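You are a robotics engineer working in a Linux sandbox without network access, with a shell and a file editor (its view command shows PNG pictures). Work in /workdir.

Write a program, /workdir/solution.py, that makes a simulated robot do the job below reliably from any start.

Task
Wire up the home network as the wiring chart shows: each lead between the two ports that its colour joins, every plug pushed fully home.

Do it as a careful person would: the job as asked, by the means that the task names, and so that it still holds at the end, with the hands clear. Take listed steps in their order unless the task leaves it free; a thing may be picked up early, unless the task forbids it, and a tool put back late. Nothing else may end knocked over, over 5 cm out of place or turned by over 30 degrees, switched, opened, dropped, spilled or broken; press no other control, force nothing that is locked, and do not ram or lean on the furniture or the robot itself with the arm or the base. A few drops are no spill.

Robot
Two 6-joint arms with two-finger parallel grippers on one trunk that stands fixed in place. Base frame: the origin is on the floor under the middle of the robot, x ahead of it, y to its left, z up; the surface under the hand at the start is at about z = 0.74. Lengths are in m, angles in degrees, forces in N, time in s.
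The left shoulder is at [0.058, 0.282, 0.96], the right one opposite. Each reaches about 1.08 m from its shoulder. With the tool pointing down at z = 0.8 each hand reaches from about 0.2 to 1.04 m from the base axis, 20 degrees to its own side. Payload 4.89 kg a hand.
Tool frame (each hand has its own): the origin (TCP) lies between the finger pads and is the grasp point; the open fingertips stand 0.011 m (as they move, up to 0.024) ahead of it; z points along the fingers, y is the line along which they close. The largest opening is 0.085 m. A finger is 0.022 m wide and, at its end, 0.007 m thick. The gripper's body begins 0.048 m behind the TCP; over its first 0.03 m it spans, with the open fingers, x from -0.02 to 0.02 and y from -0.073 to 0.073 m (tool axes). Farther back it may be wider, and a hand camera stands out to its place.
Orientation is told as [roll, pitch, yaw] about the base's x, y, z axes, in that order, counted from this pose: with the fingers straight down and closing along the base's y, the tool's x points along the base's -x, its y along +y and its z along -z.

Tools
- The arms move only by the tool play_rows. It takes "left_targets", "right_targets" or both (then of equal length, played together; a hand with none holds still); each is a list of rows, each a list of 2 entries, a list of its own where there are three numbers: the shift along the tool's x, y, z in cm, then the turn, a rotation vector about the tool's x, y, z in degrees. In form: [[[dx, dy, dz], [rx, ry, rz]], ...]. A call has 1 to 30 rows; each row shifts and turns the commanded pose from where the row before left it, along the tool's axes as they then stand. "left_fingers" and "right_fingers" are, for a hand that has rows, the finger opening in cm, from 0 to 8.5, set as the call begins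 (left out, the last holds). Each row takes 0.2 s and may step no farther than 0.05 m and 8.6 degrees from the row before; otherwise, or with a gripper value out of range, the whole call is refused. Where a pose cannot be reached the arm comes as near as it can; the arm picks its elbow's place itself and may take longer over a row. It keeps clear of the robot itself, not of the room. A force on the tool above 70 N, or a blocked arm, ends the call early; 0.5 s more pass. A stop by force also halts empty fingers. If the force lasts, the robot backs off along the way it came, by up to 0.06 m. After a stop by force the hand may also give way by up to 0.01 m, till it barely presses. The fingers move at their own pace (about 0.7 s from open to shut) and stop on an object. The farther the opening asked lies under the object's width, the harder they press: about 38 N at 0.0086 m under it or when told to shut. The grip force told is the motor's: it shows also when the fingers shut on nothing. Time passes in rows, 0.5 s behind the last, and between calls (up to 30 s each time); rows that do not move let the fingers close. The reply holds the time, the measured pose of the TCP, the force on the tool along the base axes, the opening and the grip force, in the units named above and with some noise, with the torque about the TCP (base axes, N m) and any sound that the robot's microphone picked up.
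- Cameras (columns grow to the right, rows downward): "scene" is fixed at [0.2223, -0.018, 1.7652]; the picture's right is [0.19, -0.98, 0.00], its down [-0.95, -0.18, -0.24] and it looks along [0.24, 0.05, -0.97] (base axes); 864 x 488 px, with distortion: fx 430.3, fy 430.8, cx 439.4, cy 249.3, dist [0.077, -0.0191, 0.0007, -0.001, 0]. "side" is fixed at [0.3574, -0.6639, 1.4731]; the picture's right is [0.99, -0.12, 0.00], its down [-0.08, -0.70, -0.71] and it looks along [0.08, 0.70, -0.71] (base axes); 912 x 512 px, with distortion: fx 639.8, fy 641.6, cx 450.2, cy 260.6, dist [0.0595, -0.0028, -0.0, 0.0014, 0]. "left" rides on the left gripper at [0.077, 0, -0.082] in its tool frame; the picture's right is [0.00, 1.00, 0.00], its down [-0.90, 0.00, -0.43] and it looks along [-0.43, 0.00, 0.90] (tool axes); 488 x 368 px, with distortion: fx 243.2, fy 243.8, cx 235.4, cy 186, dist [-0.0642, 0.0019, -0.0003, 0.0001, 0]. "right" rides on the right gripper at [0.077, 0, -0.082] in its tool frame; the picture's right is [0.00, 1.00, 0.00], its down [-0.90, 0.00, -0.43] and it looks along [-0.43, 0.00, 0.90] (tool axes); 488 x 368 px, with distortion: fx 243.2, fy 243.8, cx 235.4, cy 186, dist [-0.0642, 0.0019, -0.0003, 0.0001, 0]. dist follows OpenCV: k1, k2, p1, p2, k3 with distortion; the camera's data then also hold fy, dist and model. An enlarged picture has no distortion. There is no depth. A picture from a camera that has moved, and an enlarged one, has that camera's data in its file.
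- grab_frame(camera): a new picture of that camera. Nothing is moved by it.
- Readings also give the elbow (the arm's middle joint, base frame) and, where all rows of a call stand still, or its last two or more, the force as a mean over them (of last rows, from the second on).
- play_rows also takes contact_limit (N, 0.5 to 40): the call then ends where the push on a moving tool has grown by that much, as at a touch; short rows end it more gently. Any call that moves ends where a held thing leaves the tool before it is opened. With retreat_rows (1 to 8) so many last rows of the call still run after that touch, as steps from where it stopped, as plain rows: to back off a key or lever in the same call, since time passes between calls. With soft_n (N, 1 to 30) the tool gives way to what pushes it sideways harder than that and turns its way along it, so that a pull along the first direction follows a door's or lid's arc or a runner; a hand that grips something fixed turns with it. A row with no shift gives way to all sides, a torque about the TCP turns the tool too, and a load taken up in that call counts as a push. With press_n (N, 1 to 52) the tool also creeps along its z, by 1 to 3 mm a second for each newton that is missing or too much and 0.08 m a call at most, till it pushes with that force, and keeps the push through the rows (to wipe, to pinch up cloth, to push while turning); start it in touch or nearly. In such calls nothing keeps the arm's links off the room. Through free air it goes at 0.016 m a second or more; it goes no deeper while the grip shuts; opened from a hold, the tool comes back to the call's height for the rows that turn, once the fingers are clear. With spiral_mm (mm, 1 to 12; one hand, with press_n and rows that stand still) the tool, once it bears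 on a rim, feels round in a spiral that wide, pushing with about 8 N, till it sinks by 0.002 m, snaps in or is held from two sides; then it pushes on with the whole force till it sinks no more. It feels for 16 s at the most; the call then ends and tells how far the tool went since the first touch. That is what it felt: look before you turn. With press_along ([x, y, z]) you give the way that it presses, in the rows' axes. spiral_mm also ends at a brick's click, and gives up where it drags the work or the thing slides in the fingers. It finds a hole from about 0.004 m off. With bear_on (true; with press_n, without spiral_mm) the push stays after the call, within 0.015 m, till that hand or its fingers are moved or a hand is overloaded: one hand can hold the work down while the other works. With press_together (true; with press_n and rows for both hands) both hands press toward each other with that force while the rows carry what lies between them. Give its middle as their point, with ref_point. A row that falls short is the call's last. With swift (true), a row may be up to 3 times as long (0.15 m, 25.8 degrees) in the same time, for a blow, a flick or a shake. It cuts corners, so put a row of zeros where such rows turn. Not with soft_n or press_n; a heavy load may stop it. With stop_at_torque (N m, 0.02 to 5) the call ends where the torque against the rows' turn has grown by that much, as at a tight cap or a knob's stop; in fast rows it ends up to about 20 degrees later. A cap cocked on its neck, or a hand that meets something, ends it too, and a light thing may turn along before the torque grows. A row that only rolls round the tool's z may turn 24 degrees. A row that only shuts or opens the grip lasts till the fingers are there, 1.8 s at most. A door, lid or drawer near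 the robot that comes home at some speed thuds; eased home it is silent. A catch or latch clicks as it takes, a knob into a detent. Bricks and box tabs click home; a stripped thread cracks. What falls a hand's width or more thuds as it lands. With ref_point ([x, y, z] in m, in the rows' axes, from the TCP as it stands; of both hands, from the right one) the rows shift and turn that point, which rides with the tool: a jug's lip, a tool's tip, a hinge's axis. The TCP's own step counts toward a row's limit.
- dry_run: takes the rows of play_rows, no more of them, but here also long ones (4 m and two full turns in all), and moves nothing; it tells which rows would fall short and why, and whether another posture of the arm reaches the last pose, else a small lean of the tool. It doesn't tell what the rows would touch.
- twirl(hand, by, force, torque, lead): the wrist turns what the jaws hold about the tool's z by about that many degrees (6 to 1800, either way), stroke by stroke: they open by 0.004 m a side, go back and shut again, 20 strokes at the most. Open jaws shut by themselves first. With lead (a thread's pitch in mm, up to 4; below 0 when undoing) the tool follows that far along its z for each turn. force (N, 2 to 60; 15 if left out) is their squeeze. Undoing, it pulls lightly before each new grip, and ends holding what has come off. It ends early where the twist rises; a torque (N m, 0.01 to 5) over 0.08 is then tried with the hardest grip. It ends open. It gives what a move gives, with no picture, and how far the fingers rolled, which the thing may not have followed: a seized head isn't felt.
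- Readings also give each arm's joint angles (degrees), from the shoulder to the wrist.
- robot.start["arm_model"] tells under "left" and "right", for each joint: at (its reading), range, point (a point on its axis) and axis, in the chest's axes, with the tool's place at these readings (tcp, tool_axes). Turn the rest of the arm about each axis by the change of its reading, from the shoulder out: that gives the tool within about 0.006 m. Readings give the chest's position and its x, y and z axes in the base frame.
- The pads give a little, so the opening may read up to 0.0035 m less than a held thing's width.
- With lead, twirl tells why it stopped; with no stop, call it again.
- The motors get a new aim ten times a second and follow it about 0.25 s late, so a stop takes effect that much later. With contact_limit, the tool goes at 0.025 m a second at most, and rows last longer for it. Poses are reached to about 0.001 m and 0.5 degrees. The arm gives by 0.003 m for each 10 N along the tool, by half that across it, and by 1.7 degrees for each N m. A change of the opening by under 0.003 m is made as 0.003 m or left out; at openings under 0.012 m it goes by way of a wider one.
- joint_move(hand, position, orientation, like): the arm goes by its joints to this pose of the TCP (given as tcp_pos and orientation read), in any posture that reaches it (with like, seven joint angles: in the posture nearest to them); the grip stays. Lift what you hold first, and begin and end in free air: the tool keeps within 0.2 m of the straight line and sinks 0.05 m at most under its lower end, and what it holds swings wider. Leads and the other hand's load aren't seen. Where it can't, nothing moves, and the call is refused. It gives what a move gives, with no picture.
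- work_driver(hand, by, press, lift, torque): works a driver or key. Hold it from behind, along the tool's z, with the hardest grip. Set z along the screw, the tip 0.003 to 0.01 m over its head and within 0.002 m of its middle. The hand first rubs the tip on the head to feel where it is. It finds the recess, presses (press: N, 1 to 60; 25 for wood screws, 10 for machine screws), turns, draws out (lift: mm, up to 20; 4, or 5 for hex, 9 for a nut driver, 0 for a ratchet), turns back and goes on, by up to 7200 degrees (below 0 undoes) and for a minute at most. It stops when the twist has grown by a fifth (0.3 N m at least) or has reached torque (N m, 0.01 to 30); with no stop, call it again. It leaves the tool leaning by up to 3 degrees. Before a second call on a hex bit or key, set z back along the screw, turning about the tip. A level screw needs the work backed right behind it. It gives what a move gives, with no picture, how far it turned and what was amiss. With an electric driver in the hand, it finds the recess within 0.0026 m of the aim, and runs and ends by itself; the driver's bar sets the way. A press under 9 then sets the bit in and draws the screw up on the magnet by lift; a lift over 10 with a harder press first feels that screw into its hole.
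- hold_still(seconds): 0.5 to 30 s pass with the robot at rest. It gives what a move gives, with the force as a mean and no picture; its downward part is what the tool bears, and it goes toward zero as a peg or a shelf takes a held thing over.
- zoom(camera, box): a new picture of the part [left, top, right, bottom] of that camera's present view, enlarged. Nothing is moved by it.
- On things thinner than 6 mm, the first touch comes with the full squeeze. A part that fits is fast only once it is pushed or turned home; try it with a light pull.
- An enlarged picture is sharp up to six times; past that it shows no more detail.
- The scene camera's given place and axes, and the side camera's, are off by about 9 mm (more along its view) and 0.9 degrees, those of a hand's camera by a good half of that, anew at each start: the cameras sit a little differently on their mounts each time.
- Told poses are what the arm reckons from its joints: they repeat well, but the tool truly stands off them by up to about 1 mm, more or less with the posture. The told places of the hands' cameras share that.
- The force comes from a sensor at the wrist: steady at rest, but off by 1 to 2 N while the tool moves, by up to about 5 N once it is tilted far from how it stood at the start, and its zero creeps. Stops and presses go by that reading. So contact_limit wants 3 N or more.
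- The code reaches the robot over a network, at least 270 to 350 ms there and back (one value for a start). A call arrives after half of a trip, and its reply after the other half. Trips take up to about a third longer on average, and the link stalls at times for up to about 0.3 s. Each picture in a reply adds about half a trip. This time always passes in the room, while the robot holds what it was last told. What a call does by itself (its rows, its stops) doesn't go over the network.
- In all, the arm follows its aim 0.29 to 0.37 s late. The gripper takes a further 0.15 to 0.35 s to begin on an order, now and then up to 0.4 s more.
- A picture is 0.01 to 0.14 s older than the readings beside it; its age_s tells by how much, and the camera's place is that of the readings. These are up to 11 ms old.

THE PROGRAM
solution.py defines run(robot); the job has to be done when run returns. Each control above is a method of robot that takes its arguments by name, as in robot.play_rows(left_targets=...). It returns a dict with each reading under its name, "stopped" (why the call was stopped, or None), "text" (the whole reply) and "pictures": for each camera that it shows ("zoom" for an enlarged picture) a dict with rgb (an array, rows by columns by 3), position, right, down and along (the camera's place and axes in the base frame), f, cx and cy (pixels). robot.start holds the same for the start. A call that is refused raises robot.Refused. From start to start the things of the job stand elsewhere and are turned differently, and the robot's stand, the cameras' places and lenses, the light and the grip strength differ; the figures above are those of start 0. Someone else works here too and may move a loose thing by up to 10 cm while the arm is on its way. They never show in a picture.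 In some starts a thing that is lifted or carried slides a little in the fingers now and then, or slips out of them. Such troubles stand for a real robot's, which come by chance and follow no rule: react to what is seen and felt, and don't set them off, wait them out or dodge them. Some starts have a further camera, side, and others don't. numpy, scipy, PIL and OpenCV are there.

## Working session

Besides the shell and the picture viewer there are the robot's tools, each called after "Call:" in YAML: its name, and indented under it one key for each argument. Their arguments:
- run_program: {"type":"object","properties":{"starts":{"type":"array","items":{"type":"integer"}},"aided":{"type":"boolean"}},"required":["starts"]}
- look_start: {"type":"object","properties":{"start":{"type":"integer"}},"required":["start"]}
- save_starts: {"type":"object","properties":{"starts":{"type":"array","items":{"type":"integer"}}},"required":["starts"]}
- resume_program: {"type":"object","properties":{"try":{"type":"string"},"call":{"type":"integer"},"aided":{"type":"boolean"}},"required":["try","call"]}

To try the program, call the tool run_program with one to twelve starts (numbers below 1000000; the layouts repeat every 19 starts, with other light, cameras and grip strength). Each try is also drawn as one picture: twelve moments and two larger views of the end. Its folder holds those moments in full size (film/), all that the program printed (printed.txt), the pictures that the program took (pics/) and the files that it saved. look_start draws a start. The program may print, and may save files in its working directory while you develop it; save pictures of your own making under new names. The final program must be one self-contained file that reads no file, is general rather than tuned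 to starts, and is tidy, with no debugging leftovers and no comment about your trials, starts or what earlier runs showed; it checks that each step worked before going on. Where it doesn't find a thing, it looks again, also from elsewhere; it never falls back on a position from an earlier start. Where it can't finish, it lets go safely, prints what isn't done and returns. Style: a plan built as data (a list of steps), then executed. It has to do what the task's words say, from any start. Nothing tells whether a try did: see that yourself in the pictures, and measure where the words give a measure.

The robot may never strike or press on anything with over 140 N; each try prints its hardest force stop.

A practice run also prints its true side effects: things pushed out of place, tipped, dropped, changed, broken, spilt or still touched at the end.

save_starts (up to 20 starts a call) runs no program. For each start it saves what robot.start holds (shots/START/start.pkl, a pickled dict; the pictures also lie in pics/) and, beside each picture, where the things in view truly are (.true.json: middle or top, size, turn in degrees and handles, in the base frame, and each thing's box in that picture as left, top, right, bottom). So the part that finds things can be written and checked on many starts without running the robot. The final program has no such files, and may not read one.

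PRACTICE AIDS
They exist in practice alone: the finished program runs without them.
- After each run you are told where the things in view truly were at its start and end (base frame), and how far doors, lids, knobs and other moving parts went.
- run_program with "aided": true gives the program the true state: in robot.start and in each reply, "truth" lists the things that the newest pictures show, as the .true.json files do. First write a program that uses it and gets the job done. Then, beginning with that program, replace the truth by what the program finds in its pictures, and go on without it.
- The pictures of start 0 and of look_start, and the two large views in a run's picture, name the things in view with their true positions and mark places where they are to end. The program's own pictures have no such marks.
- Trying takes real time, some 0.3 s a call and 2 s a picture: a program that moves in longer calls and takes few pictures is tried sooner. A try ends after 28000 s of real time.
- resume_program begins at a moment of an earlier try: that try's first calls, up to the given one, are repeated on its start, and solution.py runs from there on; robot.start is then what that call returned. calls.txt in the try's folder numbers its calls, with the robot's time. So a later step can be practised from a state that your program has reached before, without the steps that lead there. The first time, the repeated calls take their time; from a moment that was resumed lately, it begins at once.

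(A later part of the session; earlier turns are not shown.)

```bash
cd /workdir; cat src/30_rack.py src/40_plugs.py
```

```text
# ---------------------------------------------------------------- the row of devices


@dataclass
class Rack:
    """The row of devices. Its frame: x into their fronts, y along them, z up from the table."""
    origin: np.ndarray
    yaw: float
    offsets: dict = field(default_factory=dict)

    def world(self, points):
        return self.origin + np.asarray(points) @ turned([0.0, 0.0, self.yaw]).T

    def local(self, points):
        return (np.asarray(points) - self.origin) @ turned([0.0, 0.0, self.yaw])

    def port(self, name):
        return self.world([0.0, PORTS[name][0] + self.offsets.get(name, 0.0), PORT_HEIGHT])


def plane_grid(corner, down, across, shape):
    """The points of a picture of that shape laid on a plane."""
    rows, columns = np.indices(shape)
    return corner + rows[..., None] * down + columns[..., None] * across


def mosaic(shots, grid):
    """Lay pictures on a grid of points; each point takes the one that has it nearest its middle."""
    image, best = np.zeros(grid.shape, np.float32), np.full(grid.shape[:2], np.inf)
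    for shot in shots:
        colours, seen = shot.sample(grid)
        size = np.array(shot.rgb.shape[1::-1])
        cost = np.where(seen, np.abs(shot.project(grid) / size - 0.5).max(axis=-1), np.inf)
        image[cost < best] = colours[cost < best]
        best = np.minimum(best, cost)
    return image, np.isfinite(best)


def find_rack(shots):
    """Find the light and dark tops of the four devices in pictures from above."""
    cell, top = 0.003, TABLE_Z + 0.074
    along = 0.32 - cell * np.arange(214)
    depth = 0.095 - cell * np.arange(37)
    pattern = np.full((len(depth), len(along)), 0.4, np.float32)
    for left, right, _, deep, grey in DEVICES.values():
        pattern[np.ix_((depth > 0) & (depth < deep), (along < left) & (along > right))] = grey
    best = (0.0, None)
    for yaw in np.arange(-24.0, 24.1, 1.0):
        frame = Rack(np.array([0.65, 0.0, top]), yaw)
        grid = frame.world(plane_grid(np.array([0.35, 0.65, 0.0]), np.array([-cell, 0, 0]), np.array([0, -cell, 0]), (230, 434)))
        image, seen = mosaic(shots, grid)
        grey = image.min(axis=-1)
        grey[~seen] = np.median(grey[seen])
        _, score, _, (column, row) = cv2.minMaxLoc(cv2.matchTemplate(grey, pattern, cv2.TM_CCOEFF_NORMED))
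        if score > best[0]:
            origin = grid[row, column] - depth[0] * heading(yaw) - along[0] * heading(yaw + 90.0)
            best = (score, Rack(np.array([origin[0], origin[1], TABLE_Z]), yaw))
    return best[1] if best[0] > 0.55 else None


def port_pattern(name, cell):
    """How a port looks from the front: a dark hole with a grey rim on its device's face."""
    kind = PORTS[name][1]
    wide, high = PORT_MARKS[kind]
    half = np.ceil((np.array([high, wide]) / 2 + 0.0022) / cell).astype(int)
    z, y = (np.indices(2 * half + 1) - half[:, None, None]) * cell
    out = np.hypot(y, z) - wide / 2 if kind == "barrel" else np.maximum(np.abs(y) - wide / 2, np.abs(z) - high / 2)
    face = DEVICES[name.split()[0]][4]
    pattern = np.interp(out, [-0.0005, -0.0002, 0.0002, 0.0005], [0.11, 0.5, 0.5, face])
    return cv2.GaussianBlur(pattern.astype(np.float32), (0, 0), 0.0003 / cell)


def peak(scores):
    """The best score of a map, and its place between the cells as (row, column) from the middle."""
    row, column = np.unravel_index(np.argmax(scores), scores.shape)
    if not (0 < row < scores.shape[0] - 1 and 0 < column < scores.shape[1] - 1):
        return 0.0, np.zeros(2)
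    place = []
    for index, (a, b, c) in ((row, scores[row - 1:row + 2, column]), (column, scores[row, column - 1:column + 2])):
        place.append(index + 0.5 * (a - c) / min(a - 2 * b + c, -1e-9))
    return scores[row, column], np.array(place) - (np.array(scores.shape) - 1) / 2


def port_scores(shot, rack, name, middle, reach, cell):
    """How well the port's pattern fits around a point of the face; None if that is out of view."""
    pattern = port_pattern(name, cell)
    shape = np.array(pattern.shape) + 2 * round(reach / cell)
    down, across = -cell * UP, -cell * heading(rack.yaw + 90.0)
    grid = plane_grid(middle - (shape[0] - 1) / 2 * down - (shape[1] - 1) / 2 * across, down, across, shape)
    colours, seen = shot.sample(grid)
    if seen.mean() < 0.9:
        return None
    return cv2.matchTemplate(colours.min(axis=-1), pattern, cv2.TM_CCOEFF_NORMED)


def locate_port(shot, rack, name, middle, reach=0.003):
    """The point of the face at which the picture shows the port, or None."""
    cell = 0.00025
    scores = port_scores(shot, rack, name, middle, reach, cell)
    score, (row, column) = (0.0, (0, 0)) if scores is None else peak(scores)
    return middle - cell * (row * UP + column * heading(rack.yaw + 90.0)) if score > 0.6 else None


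def sight_ports(shot, rack, reach):
    """The pixel of each port that a picture shows: first all ports together, then each alone."""
    cell = 0.0005
    maps = [port_scores(shot, rack, name, rack.port(name), reach, cell) for name in PORTS]
    maps = [cv2.dilate(scores, np.ones((3, 5))) + scores for scores in maps if scores is not None]
    if len(maps) < 2:
        return {}
    _, (row, column) = peak(sum(maps))
    shift = -cell * (row * UP + column * heading(rack.yaw + 90.0))
    places = {name: locate_port(shot, rack, name, rack.port(name) + shift) for name in PORTS}
    return {name: shot.project(place) for name, place in places.items() if place is not None}


def calibrate(shots, rack):
    """Solve for the camera's mount and the ports' places from pictures at several angles.

    Gives the mount, the rack and the number of sightings that agree, within 0.5 mm, on them.
    """
    names = list(PORTS)

    def unpack(values):
        return values[:6], Rack(values[6:9], math.degrees(values[9]), dict(zip(names, values[10:])))

    def misses(values, sightings):
        mount, frame = unpack(values)
        result = []
        for shot, pixels in zip(shots, sightings):
            if pixels:
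                shot = shot.remounted(mount)
                points = np.array([frame.port(name) for name in pixels])
                scale = np.linalg.norm(points - shot.origin, axis=1, keepdims=True) / shot.focal
                result.append((shot.project(points) - np.array(list(pixels.values()))) * scale)
        return np.concatenate(result) if result else np.zeros((0, 2))

    def cost(values, sightings):
        return np.r_[misses(values, sightings).ravel(), 0.02 * values[:6], 0.1 * values[10:]] * 1000.0

    values = np.r_[np.zeros(6), rack.origin, math.radians(rack.yaw), np.zeros(len(names))]
    for reach, tolerance in ((0.018, 2.0), (0.005, 0.4), (0.003, 0.3)):
        mount, frame = unpack(values)
        sightings = [sight_ports(shot.remounted(mount), frame, reach) for shot in shots]
        for loss in ("soft_l1", "cauchy"):
            values = least_squares(cost, values, args=(sightings,), loss=loss, f_scale=tolerance, x_scale=0.001, max_nfev=40).x
    return (*unpack(values), int((np.linalg.norm(misses(values, sightings), axis=1) < 0.0005).sum()))

# ---------------------------------------------------------------- plugs in pictures


@dataclass
class Plug:
    """A plug: pos is the middle of its body's front end, and its x axis points to its tip."""
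    colour: str
    kind: str
    pos: np.ndarray
    angles: np.ndarray
    score: float = 0.0
    strands: np.ndarray = None

    def world(self, points):
        return self.pos + np.asarray(points) @ turned(self.angles).T

    @property
    def middle(self):
        return self.world([-BODY_LENGTH / 2, 0.0, 0.0])

    @property
    def on_side(self):
        return abs(self.angles[0]) > 45.0

    @property
    def section(self):
        """Its width and height as it lies."""
        _, wide, high = BODIES[self.kind]
        return (high, wide) if self.on_side else (wide, high)


def kinds_of(colour):
    return sorted({PORTS[name][1] for name in CHART[colour]})


def ramp(values, low, high):
    return np.clip((values - low) / (high - low), 0.0, 1.0).astype(np.float32)


def tints(rgb, white):
    """Log brightness and how red, yellow and blue each pixel is, against a neutral colour."""
    red, green, blue = np.moveaxis(np.log((rgb + 3.0 * white) / white), -1, 0)
    warm, sunny = red - green, green - blue
    return (red + green + blue) / 3, {"red": warm - 0.6 * np.abs(sunny),
                                      "yellow": sunny - 2.0 * np.abs(warm - 0.18),
                                      "blue": -1.5 * sunny - 0.5 * np.abs(warm + 0.28)}


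def likeness(rgb, white, cell):
    """For each lead's colour, how like it each pixel of a view from above is, from 0 to 1."""
    light, hues = tints(cv2.GaussianBlur(rgb, (0, 0), 0.6), white)
    size = np.maximum(np.round(np.array(light.shape[::-1]) * cell / 0.002).astype(int), 2)
    coarse = np.clip(cv2.resize(light, tuple(size), interpolation=cv2.INTER_AREA) * 45.0, 0, 255).astype(np.uint8)
    lift = light - cv2.resize(cv2.medianBlur(coarse, 25), light.shape[::-1]) / 45.0
    maps = {"red": ramp(hues["red"], 0.2, 0.5), "yellow": ramp(hues["yellow"], 0.3, 0.7), "blue": ramp(hues["blue"], 0.2, 0.45)}
    plain = 1.0 - ramp(np.maximum.reduce(list(hues.values())), 0.15, 0.35)
    return {**maps, "black": plain * ramp(-lift, 0.2, 0.45), "white": plain * ramp(lift, 0.08, 0.28)}


def stencil(kind, wide, yaw, cell):
    """Weights that add up to 1 over a lone plug of that width, with its middle at the centre."""
    half = round(0.044 / cell)
    x, y = (half - np.indices((2 * half + 1,) * 2)) * cell
    cosine, sine, _ = heading(yaw)
    along, aside = x * cosine + y * sine, np.abs(y * cosine - x * sine)
    end = BODY_LENGTH / 2

    def band(back, front, inner, outer):
        edges = np.minimum.reduce([along - back, front - along, aside - inner, outer - aside])
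        weights = ramp(edges, -cell / 2, cell / 2)
        return weights / weights.sum()

    return (0.45 * band(-end + 0.001, end - 0.001, -1.0, wide / 2 - 0.001)
            + 0.25 * band(-end + 0.002, end - 0.002, wide / 2 - 0.003, wide / 2 - 0.0007)
            + 0.17 * band(-end - BOOT_LENGTH, -end, -1.0, 0.0025)
            + 0.13 * band(-end - 0.022, -end - BOOT_LENGTH, -1.0, 0.0016)
            - 0.45 * band(-end, end, wide / 2 + 0.0015, wide / 2 + 0.0045)
            - 0.25 * band(-end - 0.010, -end - 0.002, 0.0048, wide / 2 + 0.002)
            - 0.12 * band(end + 0.002, end + 0.009, -1.0, wide / 2 + 0.001)
            - 0.12 * band(end + 0.016, end + 0.026, -1.0, 0.003))


def match_plugs(colour, like, grid, yaw, allowed, turns=36):
    """The plugs of a colour in a view from above whose top points along yaw, the best first."""
    cell = float(np.linalg.norm(grid[0, 0] - grid[0, 1]))
    poses = [(kind, turn) for kind in kinds_of(colour) for turn in np.arange(turns) * 360.0 / turns]
    scores, which = np.zeros(like.shape, np.float32), np.zeros(like.shape, int)
    for index, (kind, turn) in enumerate(poses):
        fits = cv2.filter2D(like, -1, stencil(kind, BODIES[kind][1], turn, cell), borderType=cv2.BORDER_CONSTANT)
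        which[fits > scores] = index
        scores = np.maximum(scores, fits)
    scores[~allowed] = 0.0
    plugs = []
    while len(plugs) < 5 and scores.max() > 0.4:
        _, score, _, (column, row) = cv2.minMaxLoc(scores)
        kind, turn = poses[which[row, column]]
        front = grid[row, column] + BODY_LENGTH / 2 * heading(yaw + turn)
        plugs.append(Plug(colour, kind, front, np.array([0.0, 0.0, wrapped(yaw + turn)]), score))
        cv2.circle(scores, (column, row), round(0.013 / cell), 0.0, -1)
    return plugs


def solids(kind):
    """Points on the surface of a plug's body, boot and tip, which are each convex."""
    corners = np.array([[x, y, z] for x in (-1, 1) for y in (-1, 1) for z in (-1, 1)], float)
    octant = np.array([[i, j, 6 - i - j] for i in range(7) for j in range(7 - i)], float)
    octant /= np.linalg.norm(octant, axis=1, keepdims=True)
    half = np.array(BODIES[kind]) / 2
    body = (corners[:, None] * (half - ROUNDING + ROUNDING * octant)).reshape(-1, 3) - [half[0], 0, 0]
    around = np.linspace(0.0, 2 * math.pi, 24, endpoint=False)
    ring = np.c_[np.zeros(24), np.cos(around), np.sin(around)]
    boot = np.r_[BOOT_RADII[0] * ring - [2 * half[0], 0, 0], BOOT_RADII[1] * ring - [2 * half[0] + BOOT_LENGTH, 0, 0]]
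    length, wide, high = TIPS[kind]
    rim = ring * wide / 2 if kind == "barrel" else corners[4:] * [0, wide / 2, high / 2]
    return body, boot, np.r_[rim, rim + [length, 0, 0]]


def outline(plug, shot):
    """Points of the plug's coloured outline in a picture (in its own frame), with their outward normals."""
    parts = solids(plug.kind)
    pixels = [shot.project(plug.world(part)).astype(np.float32) for part in parts]
    orders = [cv2.convexHull(flat, returnPoints=False)[:, 0] for flat in pixels]
    eye = (shot.origin - plug.pos) @ turned(plug.angles)
    points, normals = [], []
    for part, hidden_by in ((0, (1, 2) if eye[0] > 0.0 else (1,)), (1, (0,))):
        loop = np.r_[orders[part], orders[part][0]]
        flat = pixels[part][loop]
        run = np.r_[0.0, np.cumsum(np.linalg.norm(np.diff(flat, axis=0), axis=1))]
        spots = np.arange(0.0, run[-1], 0.0008 * shot.focal / np.linalg.norm(eye))
        side = np.searchsorted(run, spots, side="right") - 1
        share = ((spots - run[side]) / (run[side + 1] - run[side]))[:, None]
        local = parts[part][loop[side]] * (1 - share) + parts[part][loop[side + 1]] * share
        along = (flat[side + 1] - flat[side]) / (run[side + 1] - run[side])[:, None]
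        where = shot.project(plug.world(local))
        keep = shot.holds(where, 6.0)
        for other in hidden_by:
            hull = pixels[other][orders[other]]
            keep &= np.array([cv2.pointPolygonTest(hull, (float(u), float(v)), True) < -2.0 for u, v in where])
        if part == 1:
            keep &= local[:, 0] > -BODY_LENGTH - BOOT_LENGTH + 1e-5
        points.append(local[keep])
        normals.append(np.c_[along[:, 1], -along[:, 0]][keep])
    return np.concatenate(points), np.concatenate(normals)


def contrast(shot, colour, white):
    """A picture in which a plug of that colour is higher than what lies round it."""
    light, hues = tints(cv2.GaussianBlur(shot.rgb, (0, 0), 0.8), white)
    if colour in hues:
        return np.clip(hues[colour], 0.05, 0.8).astype(np.float32)
    return (light if colour == "white" else -light).astype(np.float32)


def edges(plug, shot, image, reach):
    """Where the picture has the edge for each point of the outline, and how strong it is."""
    points, normals = outline(plug, shot)
    pixel = np.linalg.norm(plug.middle - shot.origin) / shot.focal
    start = shot.project(plug.world(points))
    span = max(3, round(reach / pixel))
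    offsets = np.arange(-span - 2, span + 3)
    lines = (start[:, None] + offsets[:, None] * normals[:, None]).astype(np.float32)
    if not len(lines):
        return points, normals, start, np.zeros(0), pixel
    profile = cv2.remap(image, lines, None, cv2.INTER_LINEAR, borderMode=cv2.BORDER_REPLICATE)
    drop = profile[:, :-4] + profile[:, 1:-3] - profile[:, 3:-1] - profile[:, 4:]
    drop = cv2.blur(drop, (1, 3))
    best = np.clip(np.argmax(drop * (1.0 - 0.5 * (offsets[2:-2] / span) ** 2), axis=1), 1, 2 * span - 1)
    a, b, c = (drop[np.arange(len(best)), best + step] for step in (-1, 0, 1))
    found = best - span + np.clip(0.5 * (a - c) / np.minimum(a - 2 * b + c, -1e-6), -0.5, 0.5)
    return points, normals, start + found[:, None] * normals, ramp(b, 0.05, 0.3), pixel


def fit_plug(plug, shots, white, leeway, reaches=(0.003, 0.002, 0.001, 0.0007, 0.0005)):
    """Move a plug's outline onto its edges in the pictures.

    leeway tells how far each of x, y, z, roll, pitch and yaw may be off. The score of the
    result is the part of the outline that lies on an edge.
    """
    images = [contrast(shot, plug.colour, white) for shot in shots]
    guess, leeway = np.r_[plug.pos, plug.angles], np.asarray(leeway, float)

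    def posed(values):
        pose = guess + values * leeway
        return replace(plug, pos=pose[:3], angles=pose[3:])

    def misses(values, found):
        moved = posed(values)
        return np.concatenate([((shot.project(moved.world(points)) - targets) * normals).sum(axis=1) * pixel
                               for shot, (points, normals, targets, _, pixel) in zip(shots, found)])

    values = np.zeros(6)
    for reach in reaches:
        found = [edges(posed(values), shot, image, reach) for shot, image in zip(shots, images)]
        strength = np.concatenate([item[3] for item in found])
        if len(strength) < 20:
            return replace(plug, score=0.0)
        for _ in range(4):
            miss = misses(values, found)
            slopes = np.array([misses(values + 1e-3 * unit, found) - miss for unit in np.eye(6)]).T / 1e-3
            weights = strength / (1.0 + (miss / (0.3 * reach)) ** 2) ** 2 / (0.0004 + 0.5 * reach) ** 2
            values -= np.linalg.solve(slopes.T @ (slopes * weights[:, None]) + np.eye(6), slopes.T @ (weights * miss) + values)
    return replace(posed(values), score=float(np.mean(strength * (np.abs(misses(values, found)) < 0.0003))))
```

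```bash
cd /workdir; cat src/50_hand.py
```

```text
# ---------------------------------------------------------------- handling one plug

FINGER_REACH = 0.024
GRIP_BACK = 0.0145
TRAVEL_HEIGHT = 0.125
RACK_HEIGHT = 0.082


@dataclass
class Grip:
    """Where a held plug's front end lies from the TCP (x ahead, z up), and how it is pitched."""
    plug: Plug
    offset: np.ndarray
    pitch: float

    def plug_in(self, hand):
        return replace(self.plug, pos=hand.pos + turned(hand.angles) @ self.offset,
                       angles=hand.angles + [self.plug.angles[0], self.pitch, 0.0])

    def tool_pose(self, front, yaw):
        """The tool pose in which the plug lies level with its front end at that point."""
        angles = np.array([0.0, -self.pitch, yaw])
        return front - turned(angles) @ self.offset, angles


def over(hand, pos, height=TRAVEL_HEIGHT):
    return np.array([pos[0], pos[1], hand.rack.origin[2] + height])


def gripper_points(pos, yaw, opening):
    """Points on the sides of the upright gripper and under its camera."""
    heights = np.arange(-FINGER_REACH, 0.0701, 0.004)
    wide = np.interp(heights, [-FINGER_REACH, -0.005, 0.027, 0.07], [opening / 2 + 0.007, opening / 2 + 0.017, opening / 2 + 0.033, 0.066])
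    deep = np.interp(heights, [-FINGER_REACH, 0.027, 0.046, 0.047], [0.011, 0.015, 0.015, 0.02])
    points = [np.c_[x * deep, y * wide, heights] for x in (-1, 1) for y in np.linspace(-1, 1, 9)]
    points.append(np.array([[x, y, 0.062] for x in (-0.1, -0.055) for y in (-0.025, 0.025)]))
    return pos + np.concatenate(points) @ turned([0.0, 0.0, yaw]).T


def has_room(rack, seated, pos, yaw, opening):
    """Whether the upright gripper can come down to this pose past the devices and the plugs in them."""
    x, y, z = rack.local(gripper_points(pos, yaw, opening)).T
    hits = (x > -0.002) & (np.abs(y) < 0.315) & (z < RACK_HEIGHT)
    for name in seated:
        half = np.where(x > -0.04, 0.011, 0.005)
        hits |= (x > -0.06) & (np.abs(y - PORTS[name][0]) < half) & (z < PORT_HEIGHT + half)
    return not hits.any()


def grasp_pose(hand, plug):
    """The TCP's place and yaw for gripping a plug, and the opening that the fingers come down with."""
    wide, high = plug.section
    pos = plug.world([-GRIP_BACK, 0.0, 0.0])
    pos[2] = max(pos[2] - min(high / 2, 0.006), hand.rack.origin[2]) + FINGER_REACH + 0.0008
    yaw = hand.yaw_for(pos, plug.angles[2])
    return pos, yaw, wide + 0.012 + 0.0005 * abs(wrapped(yaw - plug.angles[2]))


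def top_view(shots, white, middle, yaw, extent, cell):
    """The likeness maps of a level rectangle round a point, its grid of points, and which were seen."""
    ahead, left = heading(yaw), heading(yaw + 90.0)
    shape = tuple(round(side / cell) for side in extent)
    grid = plane_grid(middle + extent[0] / 2 * ahead + extent[1] / 2 * left, -cell * ahead, -cell * left, shape)
    image, seen = mosaic(shots, grid)
    image[~seen] = np.median(image[seen], axis=0)
    return likeness(image, white, cell), grid, seen


def strands_near(shot, white, plug):
    """The points (x, y in the plug's frame) at which cable other than its own end lies round a plug."""
    like, grid, seen = top_view([shot], white, plug.middle - 0.002 * UP, plug.angles[2], (0.13, 0.09), 0.001)
    x, y, _ = np.moveaxis((grid - plug.pos) @ turned([0.0, 0.0, plug.angles[2]]), -1, 0)
    body = (x < 0.006) & (np.abs(y) < np.where(x > -BODY_LENGTH - 0.004, plug.section[0] / 2 + 0.0025, 0.0055))
    tip = (x > -0.002) & (x < TIPS[plug.kind][0] + 0.007) & (np.abs(y) < TIPS[plug.kind][1] / 2 + 0.003)
    found = np.zeros(x.shape, bool)
    for colour, values in like.items():
        own = (body & (colour == plug.colour)) | (tip & (colour in ("black", "white")))
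        mask = cv2.morphologyEx((seen & ~own & (values > 0.6)).astype(np.uint8), cv2.MORPH_OPEN, np.ones((2, 2)))
        _, labels, stats, _ = cv2.connectedComponentsWithStats(mask)
        found |= (mask > 0) & (np.hypot(stats[:, 2], stats[:, 3]) > 22)[labels]
    return np.c_[x[found], y[found]]


def examine(hand, plug):
    """Look at a plug from nearby, from two sides, and give its exact kind and pose."""
    pos, yaw, opening = grasp_pose(hand, plug)
    aside = heading(yaw + 90.0)
    if aside @ heading(hand.rack.yaw) > 0.0:
        aside = -aside
    shots = []
    for spot in (over(hand, pos + 0.06 * aside, TRAVEL_HEIGHT + 0.02), over(hand, pos)):
        hand.travel(spot, [0.0, 0.0, yaw], fingers=opening, settle=1)
        shots.append(hand.look(plug.middle, 2.8))
    like, grid, seen = top_view(shots[1:], hand.white, plug.middle, yaw, (0.13, 0.13), 0.001)
    near = seen & (np.linalg.norm(grid - plug.middle, axis=-1) < 0.02)
    fits = []
    for match in match_plugs(plug.colour, like[plug.colour], grid, yaw, near)[:2]:
        for kind in kinds_of(plug.colour):
            for roll in (0.0,) if kind == "barrel" else (0.0, 90.0):
                guess = replace(match, kind=kind, angles=match.angles + [roll, 0.0, 0.0])
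                guess.pos = over(hand, guess.pos, guess.section[1] / 2)
                fit = fit_plug(guess, shots, hand.white, [0.004, 0.004, 0.002, 4.0, 5.0, 6.0])
                fits.append(replace(fit, score=fit.score - 0.0005 * roll))
        if max(fit.score for fit in fits) > 0.75:
            break
    best = max(fits, key=lambda fit: fit.score, default=None)
    if best is None or best.score < 0.4:
        raise Setback("no plug where one seemed to lie")
    if abs(best.angles[1]) < 4.5 and best.middle[2] < over(hand, best.pos, best.section[1] / 2 + 0.002)[2]:
        flat = replace(best, pos=over(hand, best.pos, best.section[1] / 2), angles=best.angles * [0, 0, 1] + [90.0 * best.on_side, 0, 0])
        best = fit_plug(flat, shots[1:], hand.white, [0.002, 0.002, 0.00005, 0.1, 0.1, 3.0], (0.002, 0.001, 0.0007, 0.0005))
    return replace(best, strands=strands_near(shots[1], hand.white, best))


def lower(hand, pos, angles):
    """Come down to a pose, the last part slowly; tell whether nothing was in the way."""
    done = (hand.go(pos + 0.006 * UP, angles, step=0.005, contact_limit=4.0)
            and hand.go(pos, angles, step=0.0015, contact_limit=4.0))
    if not done:
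        hand.shift(0.0005 * UP)
    return done


def rise(hand, fingers=None):
    if fingers is not None:
        hand.grip(fingers)
    if hand.aim[2] < over(hand, hand.aim)[2]:
        hand.go(over(hand, hand.aim), step=0.015)


def way_down(hand, plug, seated):
    """Where along a plug the fingers come down clear of other cable, and how far open.

    From behind or ahead of the plug they then spread and push the cable off it.
    """
    pos, yaw, opening = grasp_pose(hand, plug)
    x, y = plug.strands.T
    ways = []
    for along, spread, penalty in ((-GRIP_BACK, opening, 0), (-BODY_LENGTH - 0.016, 0.013, 12), (TIPS[plug.kind][0] + 0.014, 0.0, 20)):
        spot = pos + (along + GRIP_BACK) * heading(plug.angles[2])
        trodden = (np.abs(x - along) < 0.012) & (np.abs(y) < spread / 2 + 0.007)
        wedged = (np.abs(y) < 0.004) & (x > min(along, -BODY_LENGTH)) & (x < max(along, 0.0)) & (np.abs(x + BODY_LENGTH / 2) > BODY_LENGTH / 2)
        if penalty == 0 or has_room(hand.rack, seated, spot, yaw, opening):
            ways.append((trodden.sum() + 2 * wedged.sum() + penalty, spot, spread))
    return min(ways, key=lambda way: way[0])[1:]


def pick(hand, plug, seated):
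    """Grip a plug by the sides of its body, and draw it from under any cable on its tip."""
    pos, yaw, opening = grasp_pose(hand, plug)
    spot, spread = way_down(hand, plug, seated)
    angles = np.array([0.0, 0.0, yaw])
    hand.go(over(hand, spot), angles, fingers=spread)
    lower(hand, spot, angles)
    if hand.pos[2] > pos[2] + 0.0055:
        raise Setback("the fingers came down on something")
    if spread < opening:
        hand.grip(opening)
        hand.go(np.r_[pos[:2], hand.aim[2]], step=0.004, contact_limit=6.0)
    seen = fit_plug(plug, [hand.look(plug.middle, 3.2)], hand.white, [0.003, 0.003, 0.00005, 0.5, 0.2, 5.0])
    if seen.score < 0.35:
        raise Setback("the plug has moved")
    pos = grasp_pose(hand, seen)[0]
    if np.linalg.norm(pos[:2] - hand.pos[:2]) > 0.0025:
        hand.go(np.r_[pos[:2], hand.aim[2]], step=0.003, contact_limit=6.0)
    width = hand.grip(0.0)
    if width < 0.007:
        raise Setback("the fingers shut on nothing")
    offset = turned(hand.angles).T @ (seen.pos - hand.pos) * [1.0, 0.0, 1.0]
    roll = 0.0 if plug.kind == "barrel" or width > np.mean(BODIES[plug.kind][1:]) else 90.0
    grip = Grip(replace(seen, angles=np.array([roll, 0.0, 0.0])), offset, seen.angles[1] - hand.angles[1])
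    x, y = plug.strands.T
    back = hand.aim - 0.022 * heading(yaw) + 0.002 * UP
    if np.any((x > -BODY_LENGTH / 2) & (x < TIPS[plug.kind][0]) & (np.abs(y) < 0.012)) and has_room(hand.rack, seated, back, yaw, width):
        hand.go(back, step=0.004, contact_limit=4.0)
    return grip


def carry(hand, pos, angles):
    """Lift the held plug and take it over a pose, stopping if its lead catches."""
    for spot, turn in ((over(hand, hand.aim), hand.aim_angles), (over(hand, pos), angles)):
        if not hand.travel(spot, turn, step=0.02, contact_limit=6.0):
            raise Setback("the plug slipped out" if hand.width < 0.007 else "the lead is caught")


def drag_out(hand, plug, seated, distance):
    """Lay the shut fingertips on a plug, and draw it till it is that far from the devices."""
    rack = hand.rack
    x, y, _ = rack.local(plug.middle)
    pos = rack.world([min(x + 0.003, -0.0175), y, plug.section[1] + FINGER_REACH])
    angles = np.array([0.0, 0.0, rack.yaw])
    if not has_room(rack, seated, pos, rack.yaw, 0.0):
        raise Setback("the plug lies under another one")
    hand.go(over(hand, pos), angles, fingers=0.0)
    hand.go(pos + 0.008 * UP, step=0.005, contact_limit=4.0)
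    if hand.stopped or hand.go(pos - 0.004 * UP, step=0.001, contact_limit=3.0):
        raise Setback("the fingertips did not meet the plug")
    way = -heading(rack.yaw) * (distance + x + 0.022)
    if x > -0.013:
        way = -0.018 * heading(rack.yaw) - 0.035 * heading(plug.angles[2])
    hand.shift(-0.0013 * UP)
    hand.shift(way, step=0.004, contact_limit=12.0)
    rise(hand)
    return replace(plug, pos=plug.pos + 0.75 * way)


def put_down(hand, grip, front, yaw):
    """Lay the held plug on the table, its front end at that point."""
    pos, angles = grip.tool_pose(over(hand, front, grip.plug.section[1] / 2 + 0.001), yaw)
    pos[2] = max(pos[2], hand.rack.origin[2] + FINGER_REACH + 0.002)
    carry(hand, pos, angles)
    lower(hand, pos, angles)
    rise(hand, hand.width + 0.012)


def check_grip(hand, grip, shot):
    """Measure the held plug in a picture; give the grip as it is now."""
    known = grip.plug_in(hand)
    seen = fit_plug(known, [shot], hand.white, [0.0015, 0.0005, 0.0005, 1.0, 3.0, 1.0], (0.002, 0.001, 0.0007, 0.0005))
    pitch = seen.angles[1] - hand.angles[1]
    if np.linalg.norm(seen.pos - known.pos) > 0.002 or abs(pitch) > 6.0 or seen.score < 0.15:
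        return None
    return Grip(grip.plug, turned(hand.angles).T @ (seen.pos - hand.pos), pitch)


def push_home(hand, grip, port):
    """Push the held plug into a port till it goes no farther; tell whether it got home."""
    inward, tip = heading(hand.rack.yaw), TIPS[grip.plug.kind][0]
    idle, snapped, push = hand.force @ inward, False, 0.0
    gap = (port - grip.plug_in(hand).pos) @ inward
    for _ in range(14):
        before, stroke = gap, 0.002 if push > 35.0 else 0.004 if snapped or gap < tip else 0.006
        hand.shift(stroke * inward, step=0.001)
        push, gap = idle - hand.force @ inward, (port - grip.plug_in(hand).pos) @ inward
        snapped = snapped or "snap" in hand.heard or "click" in hand.heard
        stalled = before - gap < 0.15 * stroke and push > 22.0
        if hand.stopped or push > 56.0 or (stalled and (snapped or gap > tip - 0.004)):
            break
    hand.go(hand.pos, hand.aim_angles)
    return snapped or gap < 0.001


def insert(hand, grip, name):
    """Bring the held plug before a port, line it up by sight and push it home; tell whether that worked."""
    rack = hand.rack
    port, inward, left = rack.port(name), heading(rack.yaw), heading(rack.yaw + 90.0)
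    tip = TIPS[grip.plug.kind][0]
    pos, angles = grip.tool_pose(port - (tip + 0.013) * inward, rack.yaw)
    carry(hand, pos, angles)
    if not hand.go(pos, step=0.005, settle=1, contact_limit=4.0):
        return False
    shot = hand.look(grip.plug_in(hand).world([-0.005, 0.0, 0.0]), 2.7)
    grip = check_grip(hand, grip, shot)
    if grip is None:
        return False
    seen = locate_port(shot, rack, name, port)
    port = port if seen is None else seen
    for across, up in ((0, 0), (0, 1.5), (0, -1.5), (1.2, 0), (-1.2, 0)):
        aim = port + 0.001 * (across * left + (up + 0.3) * UP)
        hand.go(*grip.tool_pose(aim - (tip + 0.006) * inward, rack.yaw), step=0.004)
        for gap in (0.003, 0.001):
            hand.trim(*grip.tool_pose(aim - (tip + gap) * inward, rack.yaw), 0.002 * inward)
        if push_home(hand, grip, port):
            rise(hand, hand.width + 0.012)
            return True
        if hand.width < 0.007:
            raise Setback("the plug slipped out")
    hand.go(pos, angles, step=0.004)
    return False


def press_again(hand, plug, name):
    """Grip a plug that stands in its port, and push it home."""
    pos, angles = plug.world([-GRIP_BACK - 0.002, 0.0, 0.0185]), np.array([0.0, 0.0, hand.rack.yaw])
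    hand.go(over(hand, pos), angles, fingers=plug.section[0] + 0.01)
    if lower(hand, pos, angles) and hand.grip(0.0) > 0.007:
        push_home(hand, Grip(plug, turned(hand.angles).T @ (plug.pos - hand.pos), 0.0), hand.rack.port(name))
    rise(hand, plug.section[0] + 0.012)


def plug_in_port(hand, colour, name):
    """Look at a port from above; give the plug that is in it, or None."""
    rack = hand.rack
    home = Plug(colour, PORTS[name][1], rack.port(name), np.array([0.0, 0.0, rack.yaw]))
    for aside in (0.0, 0.04 * hand.sign):
        hand.travel(over(hand, home.world([-0.015, aside, 0.0]), TRAVEL_HEIGHT + 0.02), home.angles, fingers=0.03, settle=1)
        shot = hand.look(home.middle, 4.0)
        for gap in (0.0, 0.004, 0.008):
            fit = fit_plug(replace(home, pos=home.world([-gap, 0.0, 0.0])), [shot], hand.white,
                           [0.002, 0.001, 0.0002, 1.0, 1.0, 2.0], (0.002, 0.001, 0.0007, 0.0005))
            if gap == 0.0 or fit.score > best.score:
                best = fit
            if best.score > 0.75:
                break
        if best.score > 0.4:
            return best
    return None
```

```bash
cd /workdir; cat src/60_job.py; cat dev/hooks.py dev/build.sh dev/lib.py dev/show.py dev/brief.py dev/log.sh dev/ed.py
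```

```text
# ---------------------------------------------------------------- the job

CALIBRATION_VIEWS = ((30.0, 0.0, 0.27), (55.0, -30.0, 0.26), (55.0, 0.0, 0.24), (55.0, 30.0, 0.26))
TRIES = 8
ROOM = 0.072


class Job:
    """What is known of the workplace, and the steps that a plan can name."""

    def __init__(self, robot):
        self.hands = {side: Hand(robot, side) for side in ("left", "right")}
        self.hand = None
        self.seated = set()
        self.view = None
        self.attempt = 0

    def use(self, hand):
        """Let one hand work, with the other one out of its way."""
        if self.hand not in (None, hand):
            self.park(self.hand)
        self.hand = hand
        return hand

    def park(self, hand):
        if hand.rack is not None:
            rise(hand)
            hand.travel(hand.rack.world([-0.17, hand.sign * 0.2, 0.36]), [0.0, 0.0, 0.0])
        hand.travel(np.array([0.38, hand.sign * 0.64, 1.22]), [0.0, 0.0, hand.sign * 20.0])

    def find_devices(self):
        for ahead, height in ((0.48, 1.25), (0.42, 1.3), (0.55, 1.25)):
            shots = []
            for hand in self.hands.values():
                hand.go(np.array([ahead, hand.sign * 0.2, height]), [0.0, 5.0, 0.0], settle=2)
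                shots.append(hand.look(np.array([ahead + 0.14, hand.sign * 0.1, 0.8]), 1.3))
            rack = find_rack(shots)
            if rack is not None:
                for hand in self.hands.values():
                    self.park(hand)
                    hand.rack = rack
                return
        raise Setback("the devices were not found")

    def calibrate_camera(self, side):
        hand = self.use(self.hands[side])
        rack, shots, places = hand.rack, [], [0.19, -0.03]
        hand.travel(rack.world([-0.15, hand.sign * 0.2, 0.3]), [0.0, 0.0, rack.yaw])
        for tilt, yaw, distance in CALIBRATION_VIEWS:
            for place in places:
                target = rack.world([0.0, hand.sign * place, PORT_HEIGHT])
                hand.go(*view_pose(target, distance, tilt, rack.yaw + hand.sign * yaw), settle=2)
                shots.append(hand.look(target, 1.7).remounted(-hand.mount))
            places.reverse()
        hand.go(rack.world([-0.17, hand.sign * 0.1, 0.3]), [0.0, 0.0, rack.yaw], settle=1)
        mount, rack, agreeing = calibrate(shots, rack)
        if agreeing < 20:
            raise Setback("too few ports were seen")
        hand.mount, hand.rack = mount, rack
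        table = rack.world([-0.17, 0.0, 0.0])
        hand.white = np.median(hand.look(table, 1.5).rgb.reshape(-1, 3), axis=0)
        hand.white /= hand.white.mean()

    def survey(self):
        """Look over the table before the devices, from another place at each new attempt."""
        hand, rack, aside = self.hand, self.hand.rack, (0.0, 0.12, -0.06)[self.attempt % 3]
        rise(hand)
        hand.travel(rack.world([-0.19, hand.sign * (0.04 + aside), 0.47]), [0.0, 2.0, rack.yaw], fingers=0.03, settle=2)
        shots = [hand.look(rack.world([x, y, 0.0]), 2.5) for x in (-0.09, -0.28) for y in (0.2, -0.2)]
        self.view = top_view(shots, hand.white, rack.world([-0.18, 0.0, 0.007]), rack.yaw, (0.44, 0.92), 0.001)

    def loose_plugs(self, colour):
        """The plugs of a lead that the last survey shows on the table."""
        like, grid, seen = self.view
        rack = self.hand.rack
        x, y, _ = np.moveaxis(rack.local(grid), -1, 0)
        plugs = match_plugs(colour, like[colour], grid, rack.yaw, seen & (x < -0.003) & (x > -0.355) & (y < 0.335) & (y > -0.345))
        plugs = [plug for plug in plugs if plug.score > 0.55]
        return plugs[:sum(name not in self.seated for name in CHART[colour])]

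    def reach(self, hand, plug=None, name=None):
        """The least slack that a hand has at a plug and at a port."""
        poses = []
        if plug is not None:
            poses.append(grasp_pose(hand, plug)[:2])
        if name is not None:
            poses.append((hand.rack.port(name) + 0.019 * UP, hand.rack.yaw))
        return min(hand.slack(spot, [0.0, 0.0, yaw]) for pos, yaw in poses for spot in (pos, over(hand, pos)))

    def choose_plug(self, colour, name):
        """The loose plug for a port: one of its kind, the nearest to it and to the devices."""
        self.survey()
        rack = self.hand.rack
        plugs = self.loose_plugs(colour)
        if not plugs:
            raise Setback("no loose plug was seen")
        return min(plugs, key=lambda plug: (plug.kind != PORTS[name][1],
                                            np.linalg.norm(plug.pos - rack.port(name)) - 2.0 * rack.local(plug.pos)[0]))

    def hand_for(self, plug=None, name=None):
        """Take the hand that best reaches a plug and a port, or else the plug; the working one if it does well."""
        def merit(hand):
            both = self.reach(hand, plug, name)
            return both > 0.04 and hand is self.hand, max(both, 0.01), self.reach(hand, plug) if plug else both
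        return self.use(max(self.hands.values(), key=merit))

    def clear_spot(self, hand, plug, name):
        """A bare place on the table near a port, where this hand can lay a plug and one can take it on."""
        like, grid, seen = self.view
        bare = cv2.distanceTransform((seen & (np.maximum.reduce(list(like.values())) < 0.6)).astype(np.uint8), cv2.DIST_L2, 3)
        best = (-np.inf, None)
        for row in range(125, 330, 10):
            for column in range(170, 751, 10):
                laid = replace(plug, pos=grid[row, column] + 0.01 * heading(hand.rack.yaw), angles=np.array([0.0, 0.0, hand.rack.yaw]))
                worth = min(bare[row, column], 35.0) * 0.01 - np.linalg.norm(laid.pos - hand.rack.port(name))
                if worth > best[0] and min(self.reach(hand, laid), max(self.reach(other, laid, name) for other in self.hands.values())) > 0.02:
                    best = (worth, laid)
        if best[1] is None:
            raise Setback("there is no place to lay the plug")
        return best[1]

    def draw_out(self, colour):
        """Draw a lead's plugs away from the devices, the outer one first, to make room for the gripper."""
        self.survey()
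        plugs = sorted(self.loose_plugs(colour), key=self.clearance)
        if plugs and self.clearance(plugs[0]) < ROOM:
            for plug, distance in reversed(list(zip(plugs, (ROOM, ROOM + 0.033)))):
                for _ in range(4):
                    if self.clearance(plug) < distance + 0.01:
                        plug = examine(self.hand_for(plug), plug)
                    if self.clearance(plug) > distance - 0.004:
                        break
                    plug = drag_out(self.hand, plug, self.seated, distance)

    def clearance(self, plug):
        return -self.hand.rack.local(plug.middle)[0]

    def plug_in(self, colour, name):
        """Fetch a loose plug and push it into a port; lay it down again where it needs a new grip for that."""
        plug = self.choose_plug(colour, name)
        hand = self.hand_for(plug, name)
        plug = examine(hand, plug)
        for _ in range(3):
            if has_room(hand.rack, self.seated, *grasp_pose(hand, plug)):
                break
            plug = examine(hand, drag_out(hand, plug, self.seated, max(ROOM, self.clearance(plug) + 0.015)))
        else:
            raise Setback("there is no room to grip the plug")
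        grip = pick(hand, plug, self.seated)
        fit = plug.kind == PORTS[name][1] and abs(hand.width - BODIES[plug.kind][1]) < 0.0009
        if not (fit and self.reach(hand, name=name) > 0.005 and insert(hand, grip, name)):
            spot = self.clear_spot(hand, plug, name)
            put_down(hand, grip, spot.pos, spot.angles[2])
            raise Setback("the plug was laid down for a new grip")
        self.seated.add(name)

    def secure(self, colour, name):
        """Look whether a port has its plug, and push that again if it stands out."""
        hand = self.hand_for(name=name)
        for _ in range(3):
            plug = plug_in_port(hand, colour, name)
            if plug is None:
                self.seated.discard(name)
                return False
            if hand.rack.local(plug.pos)[0] > -0.0009:
                return True
            press_again(hand, plug, name)
        raise Setback("the plug does not go home")

    def connect(self, colour, name):
        """See to it that a port has its plug fully home."""
        if name not in self.seated or not self.secure(colour, name):
            self.plug_in(colour, name)
            if not self.secure(colour, name):
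                raise Setback("the plug did not stay in")

    def let_go(self):
        hand = self.hand
        if 0.007 < hand.width < 0.022 and hand.squeeze > 5.0:
            hand.shift(-0.03 * heading(hand.rack.yaw), step=0.005, contact_limit=6.0)
            lower(hand, over(hand, hand.aim, FINGER_REACH + 0.003), hand.aim_angles)
        rise(hand, 0.03)

    def wiring_plan(self):
        """The steps of the wiring: the leads nearest to the devices first, and of each the nearer port first."""
        self.survey()
        plugs = {colour: sorted(self.loose_plugs(colour), key=self.clearance) for colour in CHART}
        order = sorted(CHART, key=lambda colour: self.clearance(plugs[colour][0]) if plugs[colour] else math.inf)
        plan = [("draw_out", colour) for colour in order[::-1] if plugs[colour] and self.clearance(plugs[colour][0]) < ROOM]
        for colour in order:
            start = plugs[colour][0].pos if plugs[colour] else self.hand.rack.origin
            names = sorted(CHART[colour], key=lambda name: (PORTS[name][1] == "barrel", np.linalg.norm(self.hand.rack.port(name) - start)))
            plan += [("connect", colour, name) for name in names]
        return plan

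    def execute(self, plan):
        """Carry out each step, trying again after a setback; give the steps that were not done."""
        undone = []
        for step, *arguments in plan:
            for self.attempt in range(TRIES):
                try:
                    getattr(self, step)(*arguments)
                    break
                except Setback as setback:
                    print(f"{step} {', '.join(arguments)}: {setback}")
                    self.let_go()
            else:
                undone.append((step, *arguments))
        return undone


def run(robot):
    job = Job(robot)
    job.execute([("find_devices",), ("calibrate_camera", "right"), ("calibrate_camera", "left")])
    job.execute(job.wiring_plan())
    ends = sorted(((colour, name) for colour in CHART for name in CHART[colour]), key=lambda end: PORTS[end[1]][0])
    print("not done:", job.execute([("connect", *end) for end in ends]))
    job.park(job.hand)

# ================= dev hooks
import pickle as _pk, time as _time, os as _os, builtins as _b, traceback as _tb
np.set_printoptions(precision=4,suppress=True,linewidth=200)
_OUT=None; _S=dict(n=0,t=0.0,truth=[],depth=0,calls=0,t0=_time.time())
def say(*a):
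    global _OUT
    if _OUT is None: _OUT=open('out.txt','w'); _os.makedirs('shots',exist_ok=True)
    _b.print(f"[{_S['t']:5.0f} c{_S['calls']} p{_S['n']}]"+' '*_S['depth'],*a,file=_OUT,flush=True)
def print(*a): say('PRINT',*a); _b.print(*a)
class _Spy:
    def __init__(s,r): s._r=r; s.start=r.start
    def __getattr__(s,k):
        f=getattr(s._r,k)
        def g(**kw):
            rep=f(**kw); _S['calls']+=1
            if rep.get('t') is not None: _S['t']=rep['t']
            if k=='zoom': _S['truth']=[d for d in rep.get('truth',[]) if 'plug' in d['name']]
            h=rep.get('heard')
            if h and str(h)!='snap': say('  heard',h)
            if rep.get('stopped') and 'as much as was asked' not in rep['stopped']: say('  STOP',rep['stopped'][:150])
            if 'out of reach' in rep.get('text',''): say('  REACH',[l for l in rep['text'].split('\n') if 'out of reach' in l][0][:200])
            return rep
        return g
def _fmt(v):
    if isinstance(v,Plug): return f"<{v.colour} {v.kind} {(v.middle*1000).round(1)} {v.angles.round(1)} s{v.score:.2f}>"
    if isinstance(v,Grip): return f"<grip {(v.offset*1000).round(2)} p{v.pitch:.1f} roll{v.plug.angles[0]:.0f}>"
    if isinstance(v,Hand): return v.side
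    if isinstance(v,(Job,Shot,set,Rack)): return ''
    if isinstance(v,(list,tuple)): return '('+' '.join(_fmt(x) for x in v)+')'
    if isinstance(v,float): return f"{v:.4f}"
    return str(v)
def _true(p):
    c=[d for d in _S['truth'] if d['name'].startswith(p.colour)]
    if not c: return 'no truth'
    ahead={'lan':0.0115,'barrel':0.0133,'usb':0.0135}[p.kind]
    m=p.world([-ahead,0,0]); d=min(c,key=lambda d:np.linalg.norm(np.array(d['centre'])-m))
    return f"err {((m-np.array(d['centre']))*1000).round(1)} yaw {wrapped(p.angles[2]-d['yaw']-90):.1f} tilt {d['tilt']}"
def _wrap(owner,name,extra=None):
    f=owner[name] if isinstance(owner,dict) else getattr(owner,name)
    def g(*a,**k):
        _S['depth']+=1
        try: r=f(*a,**k)
        except Setback as e:
            _S['depth']-=1; say(name,*[_fmt(x) for x in a],'SETBACK',e); raise
        _S['depth']-=1
        say(name,*[_fmt(x) for x in a if not isinstance(x,(Plug,Grip))],'->',_fmt(r),extra(a,r) if extra else '')
        return r
    if isinstance(owner,dict): owner[name]=g
    else: setattr(owner,name,g)
_look=Hand.look
def _look2(self,target,zoom):
    s=_look(self,target,zoom); _S['n']+=1
    if _OUT is None: say('start')
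    _pk.dump(dict(shot={**vars(s),'rgb':s.rgb.astype('u1')},truth=_S['truth'],pos=self.pos,angles=self.angles,width=self.width,white=self.white,side=self.side,
                  rack=vars(self.rack) if self.rack else None,target=target,by=_tb.extract_stack(limit=2)[0].name),open(f"shots/{_S['n']:03d}.pkl",'wb'))
    return s
Hand.look=_look2
_fit=fit_plug
def fit_plug(plug,shots,*a,**k):
    r=_fit(plug,shots,*a,**k)
    _pk.dump((_S['n'],vars(plug),vars(r)),open('fits.pkl','ab'))
    _S['fit']=(plug,r)
    return r
_play=Hand.play
def _play2(self,rows,fingers=None,**o):
    r=_play(self,rows,fingers,**o)
    if _S.get('trace'): say('    .',(self.pos*1000).round(1),self.angles.round(1),self.force.round(1),self.width)
    elif self.stopped: say('    stop at',(self.pos*1000).round(1),self.force.round(1),'w',self.width)
    return r
Hand.play=_play2
_push=push_home
def push_home(hand,grip,port):
    rec=[((port-grip.plug_in(hand).pos)*1000,hand.force.copy())]; old=Hand.play
    def p(self,*a,**k):
        r=old(self,*a,**k); d=(port-grip.plug_in(self).pos)*1000; rec.append((d,self.force.copy())); return r
    Hand.play=p
    try: return _push(hand,grip,port)
    finally:
        Hand.play=old
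        say('  push dy,dz',rec[0][0][1:].round(1),rec[-1][0][1:].round(1),'gap:force',' '.join(f"{d[0]:.1f}:{-f[0]:.0f}" for d,f in rec))
_way=way_down
def way_down(hand,plug,seated):
    r=_way(hand,plug,seated)
    if r[1]<0.02: say('  plough',r[1])
    return r
_G=globals()
_wrap(_G,'examine',lambda a,r:_true(r))
_wrap(_G,'pick',lambda a,r:f"w {a[0].width} z {(a[0].pos[2]-a[0].rack.origin[2])*1000:.1f} s{_S['fit'][1].score:.2f} "+_true(_S['fit'][1]))
_wrap(_G,'check_grip',lambda a,r:f"s{_S['fit'][1].score:.2f} moved {((_S['fit'][1].pos-_S['fit'][0].pos)*1000).round(1)} {(_S['fit'][1].angles-_S['fit'][0].angles).round(1)} "+_true(_S['fit'][1]))
for _n in ('drag_out','put_down','insert','press_again'): _wrap(_G,_n)
_wrap(_G,'plug_in_port',lambda a,r:'' if r is None else f'gap {-1000*a[0].rack.local(r.pos)[0]:.1f}')
_loc=locate_port
def locate_port(shot,rack,name,middle,*a,**k):
    r=_loc(shot,rack,name,middle,*a,**k)
    if _tb.extract_stack(limit=2)[0].name=='insert': say('  port',None if r is None else ((r-middle)*1000).round(1))
    return r
_wrap(Job,'calibrate_camera',lambda a,r:f"{a[0].hand.rack.origin} {a[0].hand.rack.yaw:.2f} {a[0].hand.white}")
for _n in ('loose_plugs','wiring_plan'): _wrap(Job,_n)
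_run=run
def run(robot):
    try: _run(_Spy(robot))
    except BaseException:
        say(_tb.format_exc()); raise
    finally: say('END real',round(_time.time()-_S['t0']))
#!/bin/bash
cd /workdir; cat src/*.py "$@" > solution.py; python -m py_compile solution.py && echo built $(wc -l < solution.py)
import glob,pickle,json,time,sys,os
sys.path.insert(0,"/workdir")
for _f in sorted(glob.glob('/workdir/src/*.py')): exec(compile(open(_f).read(),_f,'exec'))
from dev.mont import mont
np.set_printoptions(precision=4,suppress=True,linewidth=170)
def unpack(d): return Shot(**{**d,'rgb':d['rgb'].astype('f4')})
def oldshot(p,mount):
    ax=Rotation.from_matrix(np.array([p['right'],p['down'],p['along']]).T).as_matrix()
    return Shot(p['rgb'].astype('f4'),np.array(p['position']),ax,p['f'],np.array([p['cx'],p['cy']])).remounted(mount)
def draw(shot,plug,col=(0,255,0),im=None):
    im=shot.rgb.astype('u1').copy() if im is None else im
    for u,v in shot.project(plug.world(outline(plug,shot)[0])): cv2.circle(im,(int(round(u*8)),int(round(v*8))),6,col,-1,cv2.LINE_AA,3)
    t=solids(plug.kind)[2]
    cv2.polylines(im,[(cv2.convexHull(shot.project(plug.world(t)).astype('f4'))*8).astype(int)],True,(255,0,255),1,cv2.LINE_AA,3)
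    return im
def load(run,n):
    d=pickle.load(open(rundir(run)+f'/shots/{n:03d}.pkl','rb')); d['shot']=unpack(d['shot']); d['rack']=Rack(**d['rack']) if d['rack'] else None; return d
def fits(run):
    out=[]; f=open(rundir(run)+'/fits.pkl','rb')
    while True:
        try: n,a,b=pickle.load(f); out.append((n,Plug(**a),Plug(**b)))
        except EOFError: return out
def label(im,t,flip=True):
    im=np.ascontiguousarray(im[::-1,::-1] if flip else im).astype('u1'); cv2.putText(im,str(t),(4,18),0,0.6,(0,255,255),2); return im
def survey_im(run,n,cell=0.0015):
    ds=[load(run,k) for k in range(n-3,n+1)]; r=ds[0]['rack']
    g=r.world(plane_grid(np.array([0.06,0.42,0.007]),np.array([-cell,0,0]),np.array([0,-cell,0]),(int(0.44/cell),int(0.84/cell))))
    return label(mosaic([d['shot'] for d in ds],g)[0],f'{run}:{n}',False)
def rundir(run):
    return glob.glob(f"/workdir/runs/{run.replace('/','_start')}"+('' if '/' in run else '*'))[0]
# usage: show.py run:n[,n..] ...   s<n> = survey ending at n ; overlays best fit
exec(open('/workdir/dev/lib.py').read())
ims=[]; cols=4; sc=0.8
for a in sys.argv[1:]:
    if a[0]=='c': cols=int(a[1:]); continue
    if a[0]=='x': sc=float(a[1:]); continue
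    run,ns=a.split(':'); F=fits(run)
    for n in ns.split(','):
        if n[0]=='s': ims.append(survey_im(run,int(n[1:]))); continue
        raw=n[0]=='r'; n=int(n.lstrip('r')); d=load(run,n); im=d['shot'].rgb
        f=[b for k,a_,b in F if k==n]
        if f and not raw: im=draw(d['shot'],max(f,key=lambda p:p.score))
        ims.append(label(im,f"{run}:{n} {d['by']}"))
mont(ims,cols,'/workdir/view/show.png',False,sc)
# one line per notable event
import sys,re,glob
for a in sys.argv[1:]:
  for d in sorted(glob.glob('/workdir/runs/'+a+'*')):
    print('==',d.split('/')[-1]); n=0; mx=0; sc=[]
    for l in open(d+'/out.txt'):
        l=re.sub(r' +',' ',l.rstrip()).replace('[ ','[')
        show=any(k in l for k in ('PRINT','STOP','REACH','plough','Traceback','Error','press_again','put_down','END','heard','-> None','-> False','drag_out')) and 'calibrate' not in l and 'SETBACK' not in l
        if 'port None' in l: show=True
        m=re.search(r'gap:force (.*)',l)
        if m: mx=max(mx,max(int(v.split(':')[1]) for v in m[1].split())); n+=1
        m=re.search(r'err \[(.*?)\]',l)
        if m and max(abs(float(v)) for v in m[1].split())>2.9: show=True
        m=re.search(r'> s(\d\.\d\d) moved',l)
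        if m: sc.append(m[1][2:])
        m=re.search(r' s(\d\.\d\d)>',l)
        if m and float(m[1])<0.55 and 'loose' not in l: show=True
        m=re.search(r'gap (-?\d+\.\d)$',l)
        if m and float(m[1])>0.6: show=True
        if show: print(l[:170])
    print('pushes',n,'max',mx,'inhand',' '.join(sc))
#!/bin/bash
# compact view of a run's log
for d in "$@"; do echo "== $d"; grep -v -E 'loose_plugs|   port \[|calibrate_camera| start$' /workdir/runs/$d/out.txt | sed -E 's/  +/ /g; s/\[ /[/g; s/ c[0-9]+ p/ p/' | cut -c1-${W:-150}; done
class F:
    def __init__(s,p): s.p='/workdir/'+p; s.t=open(s.p).read()
    def cut(s,a,b,new):
        i=s.t.index(a); j=s.t.index(b,i) if b else len(s.t); s.t=s.t[:i]+new+s.t[j:]; return s
    def rep(s,a,b):
        assert a in s.t, a
        s.t=s.t.replace(a,b); return s
    def save(s): open(s.p,'w').write(s.t)
```

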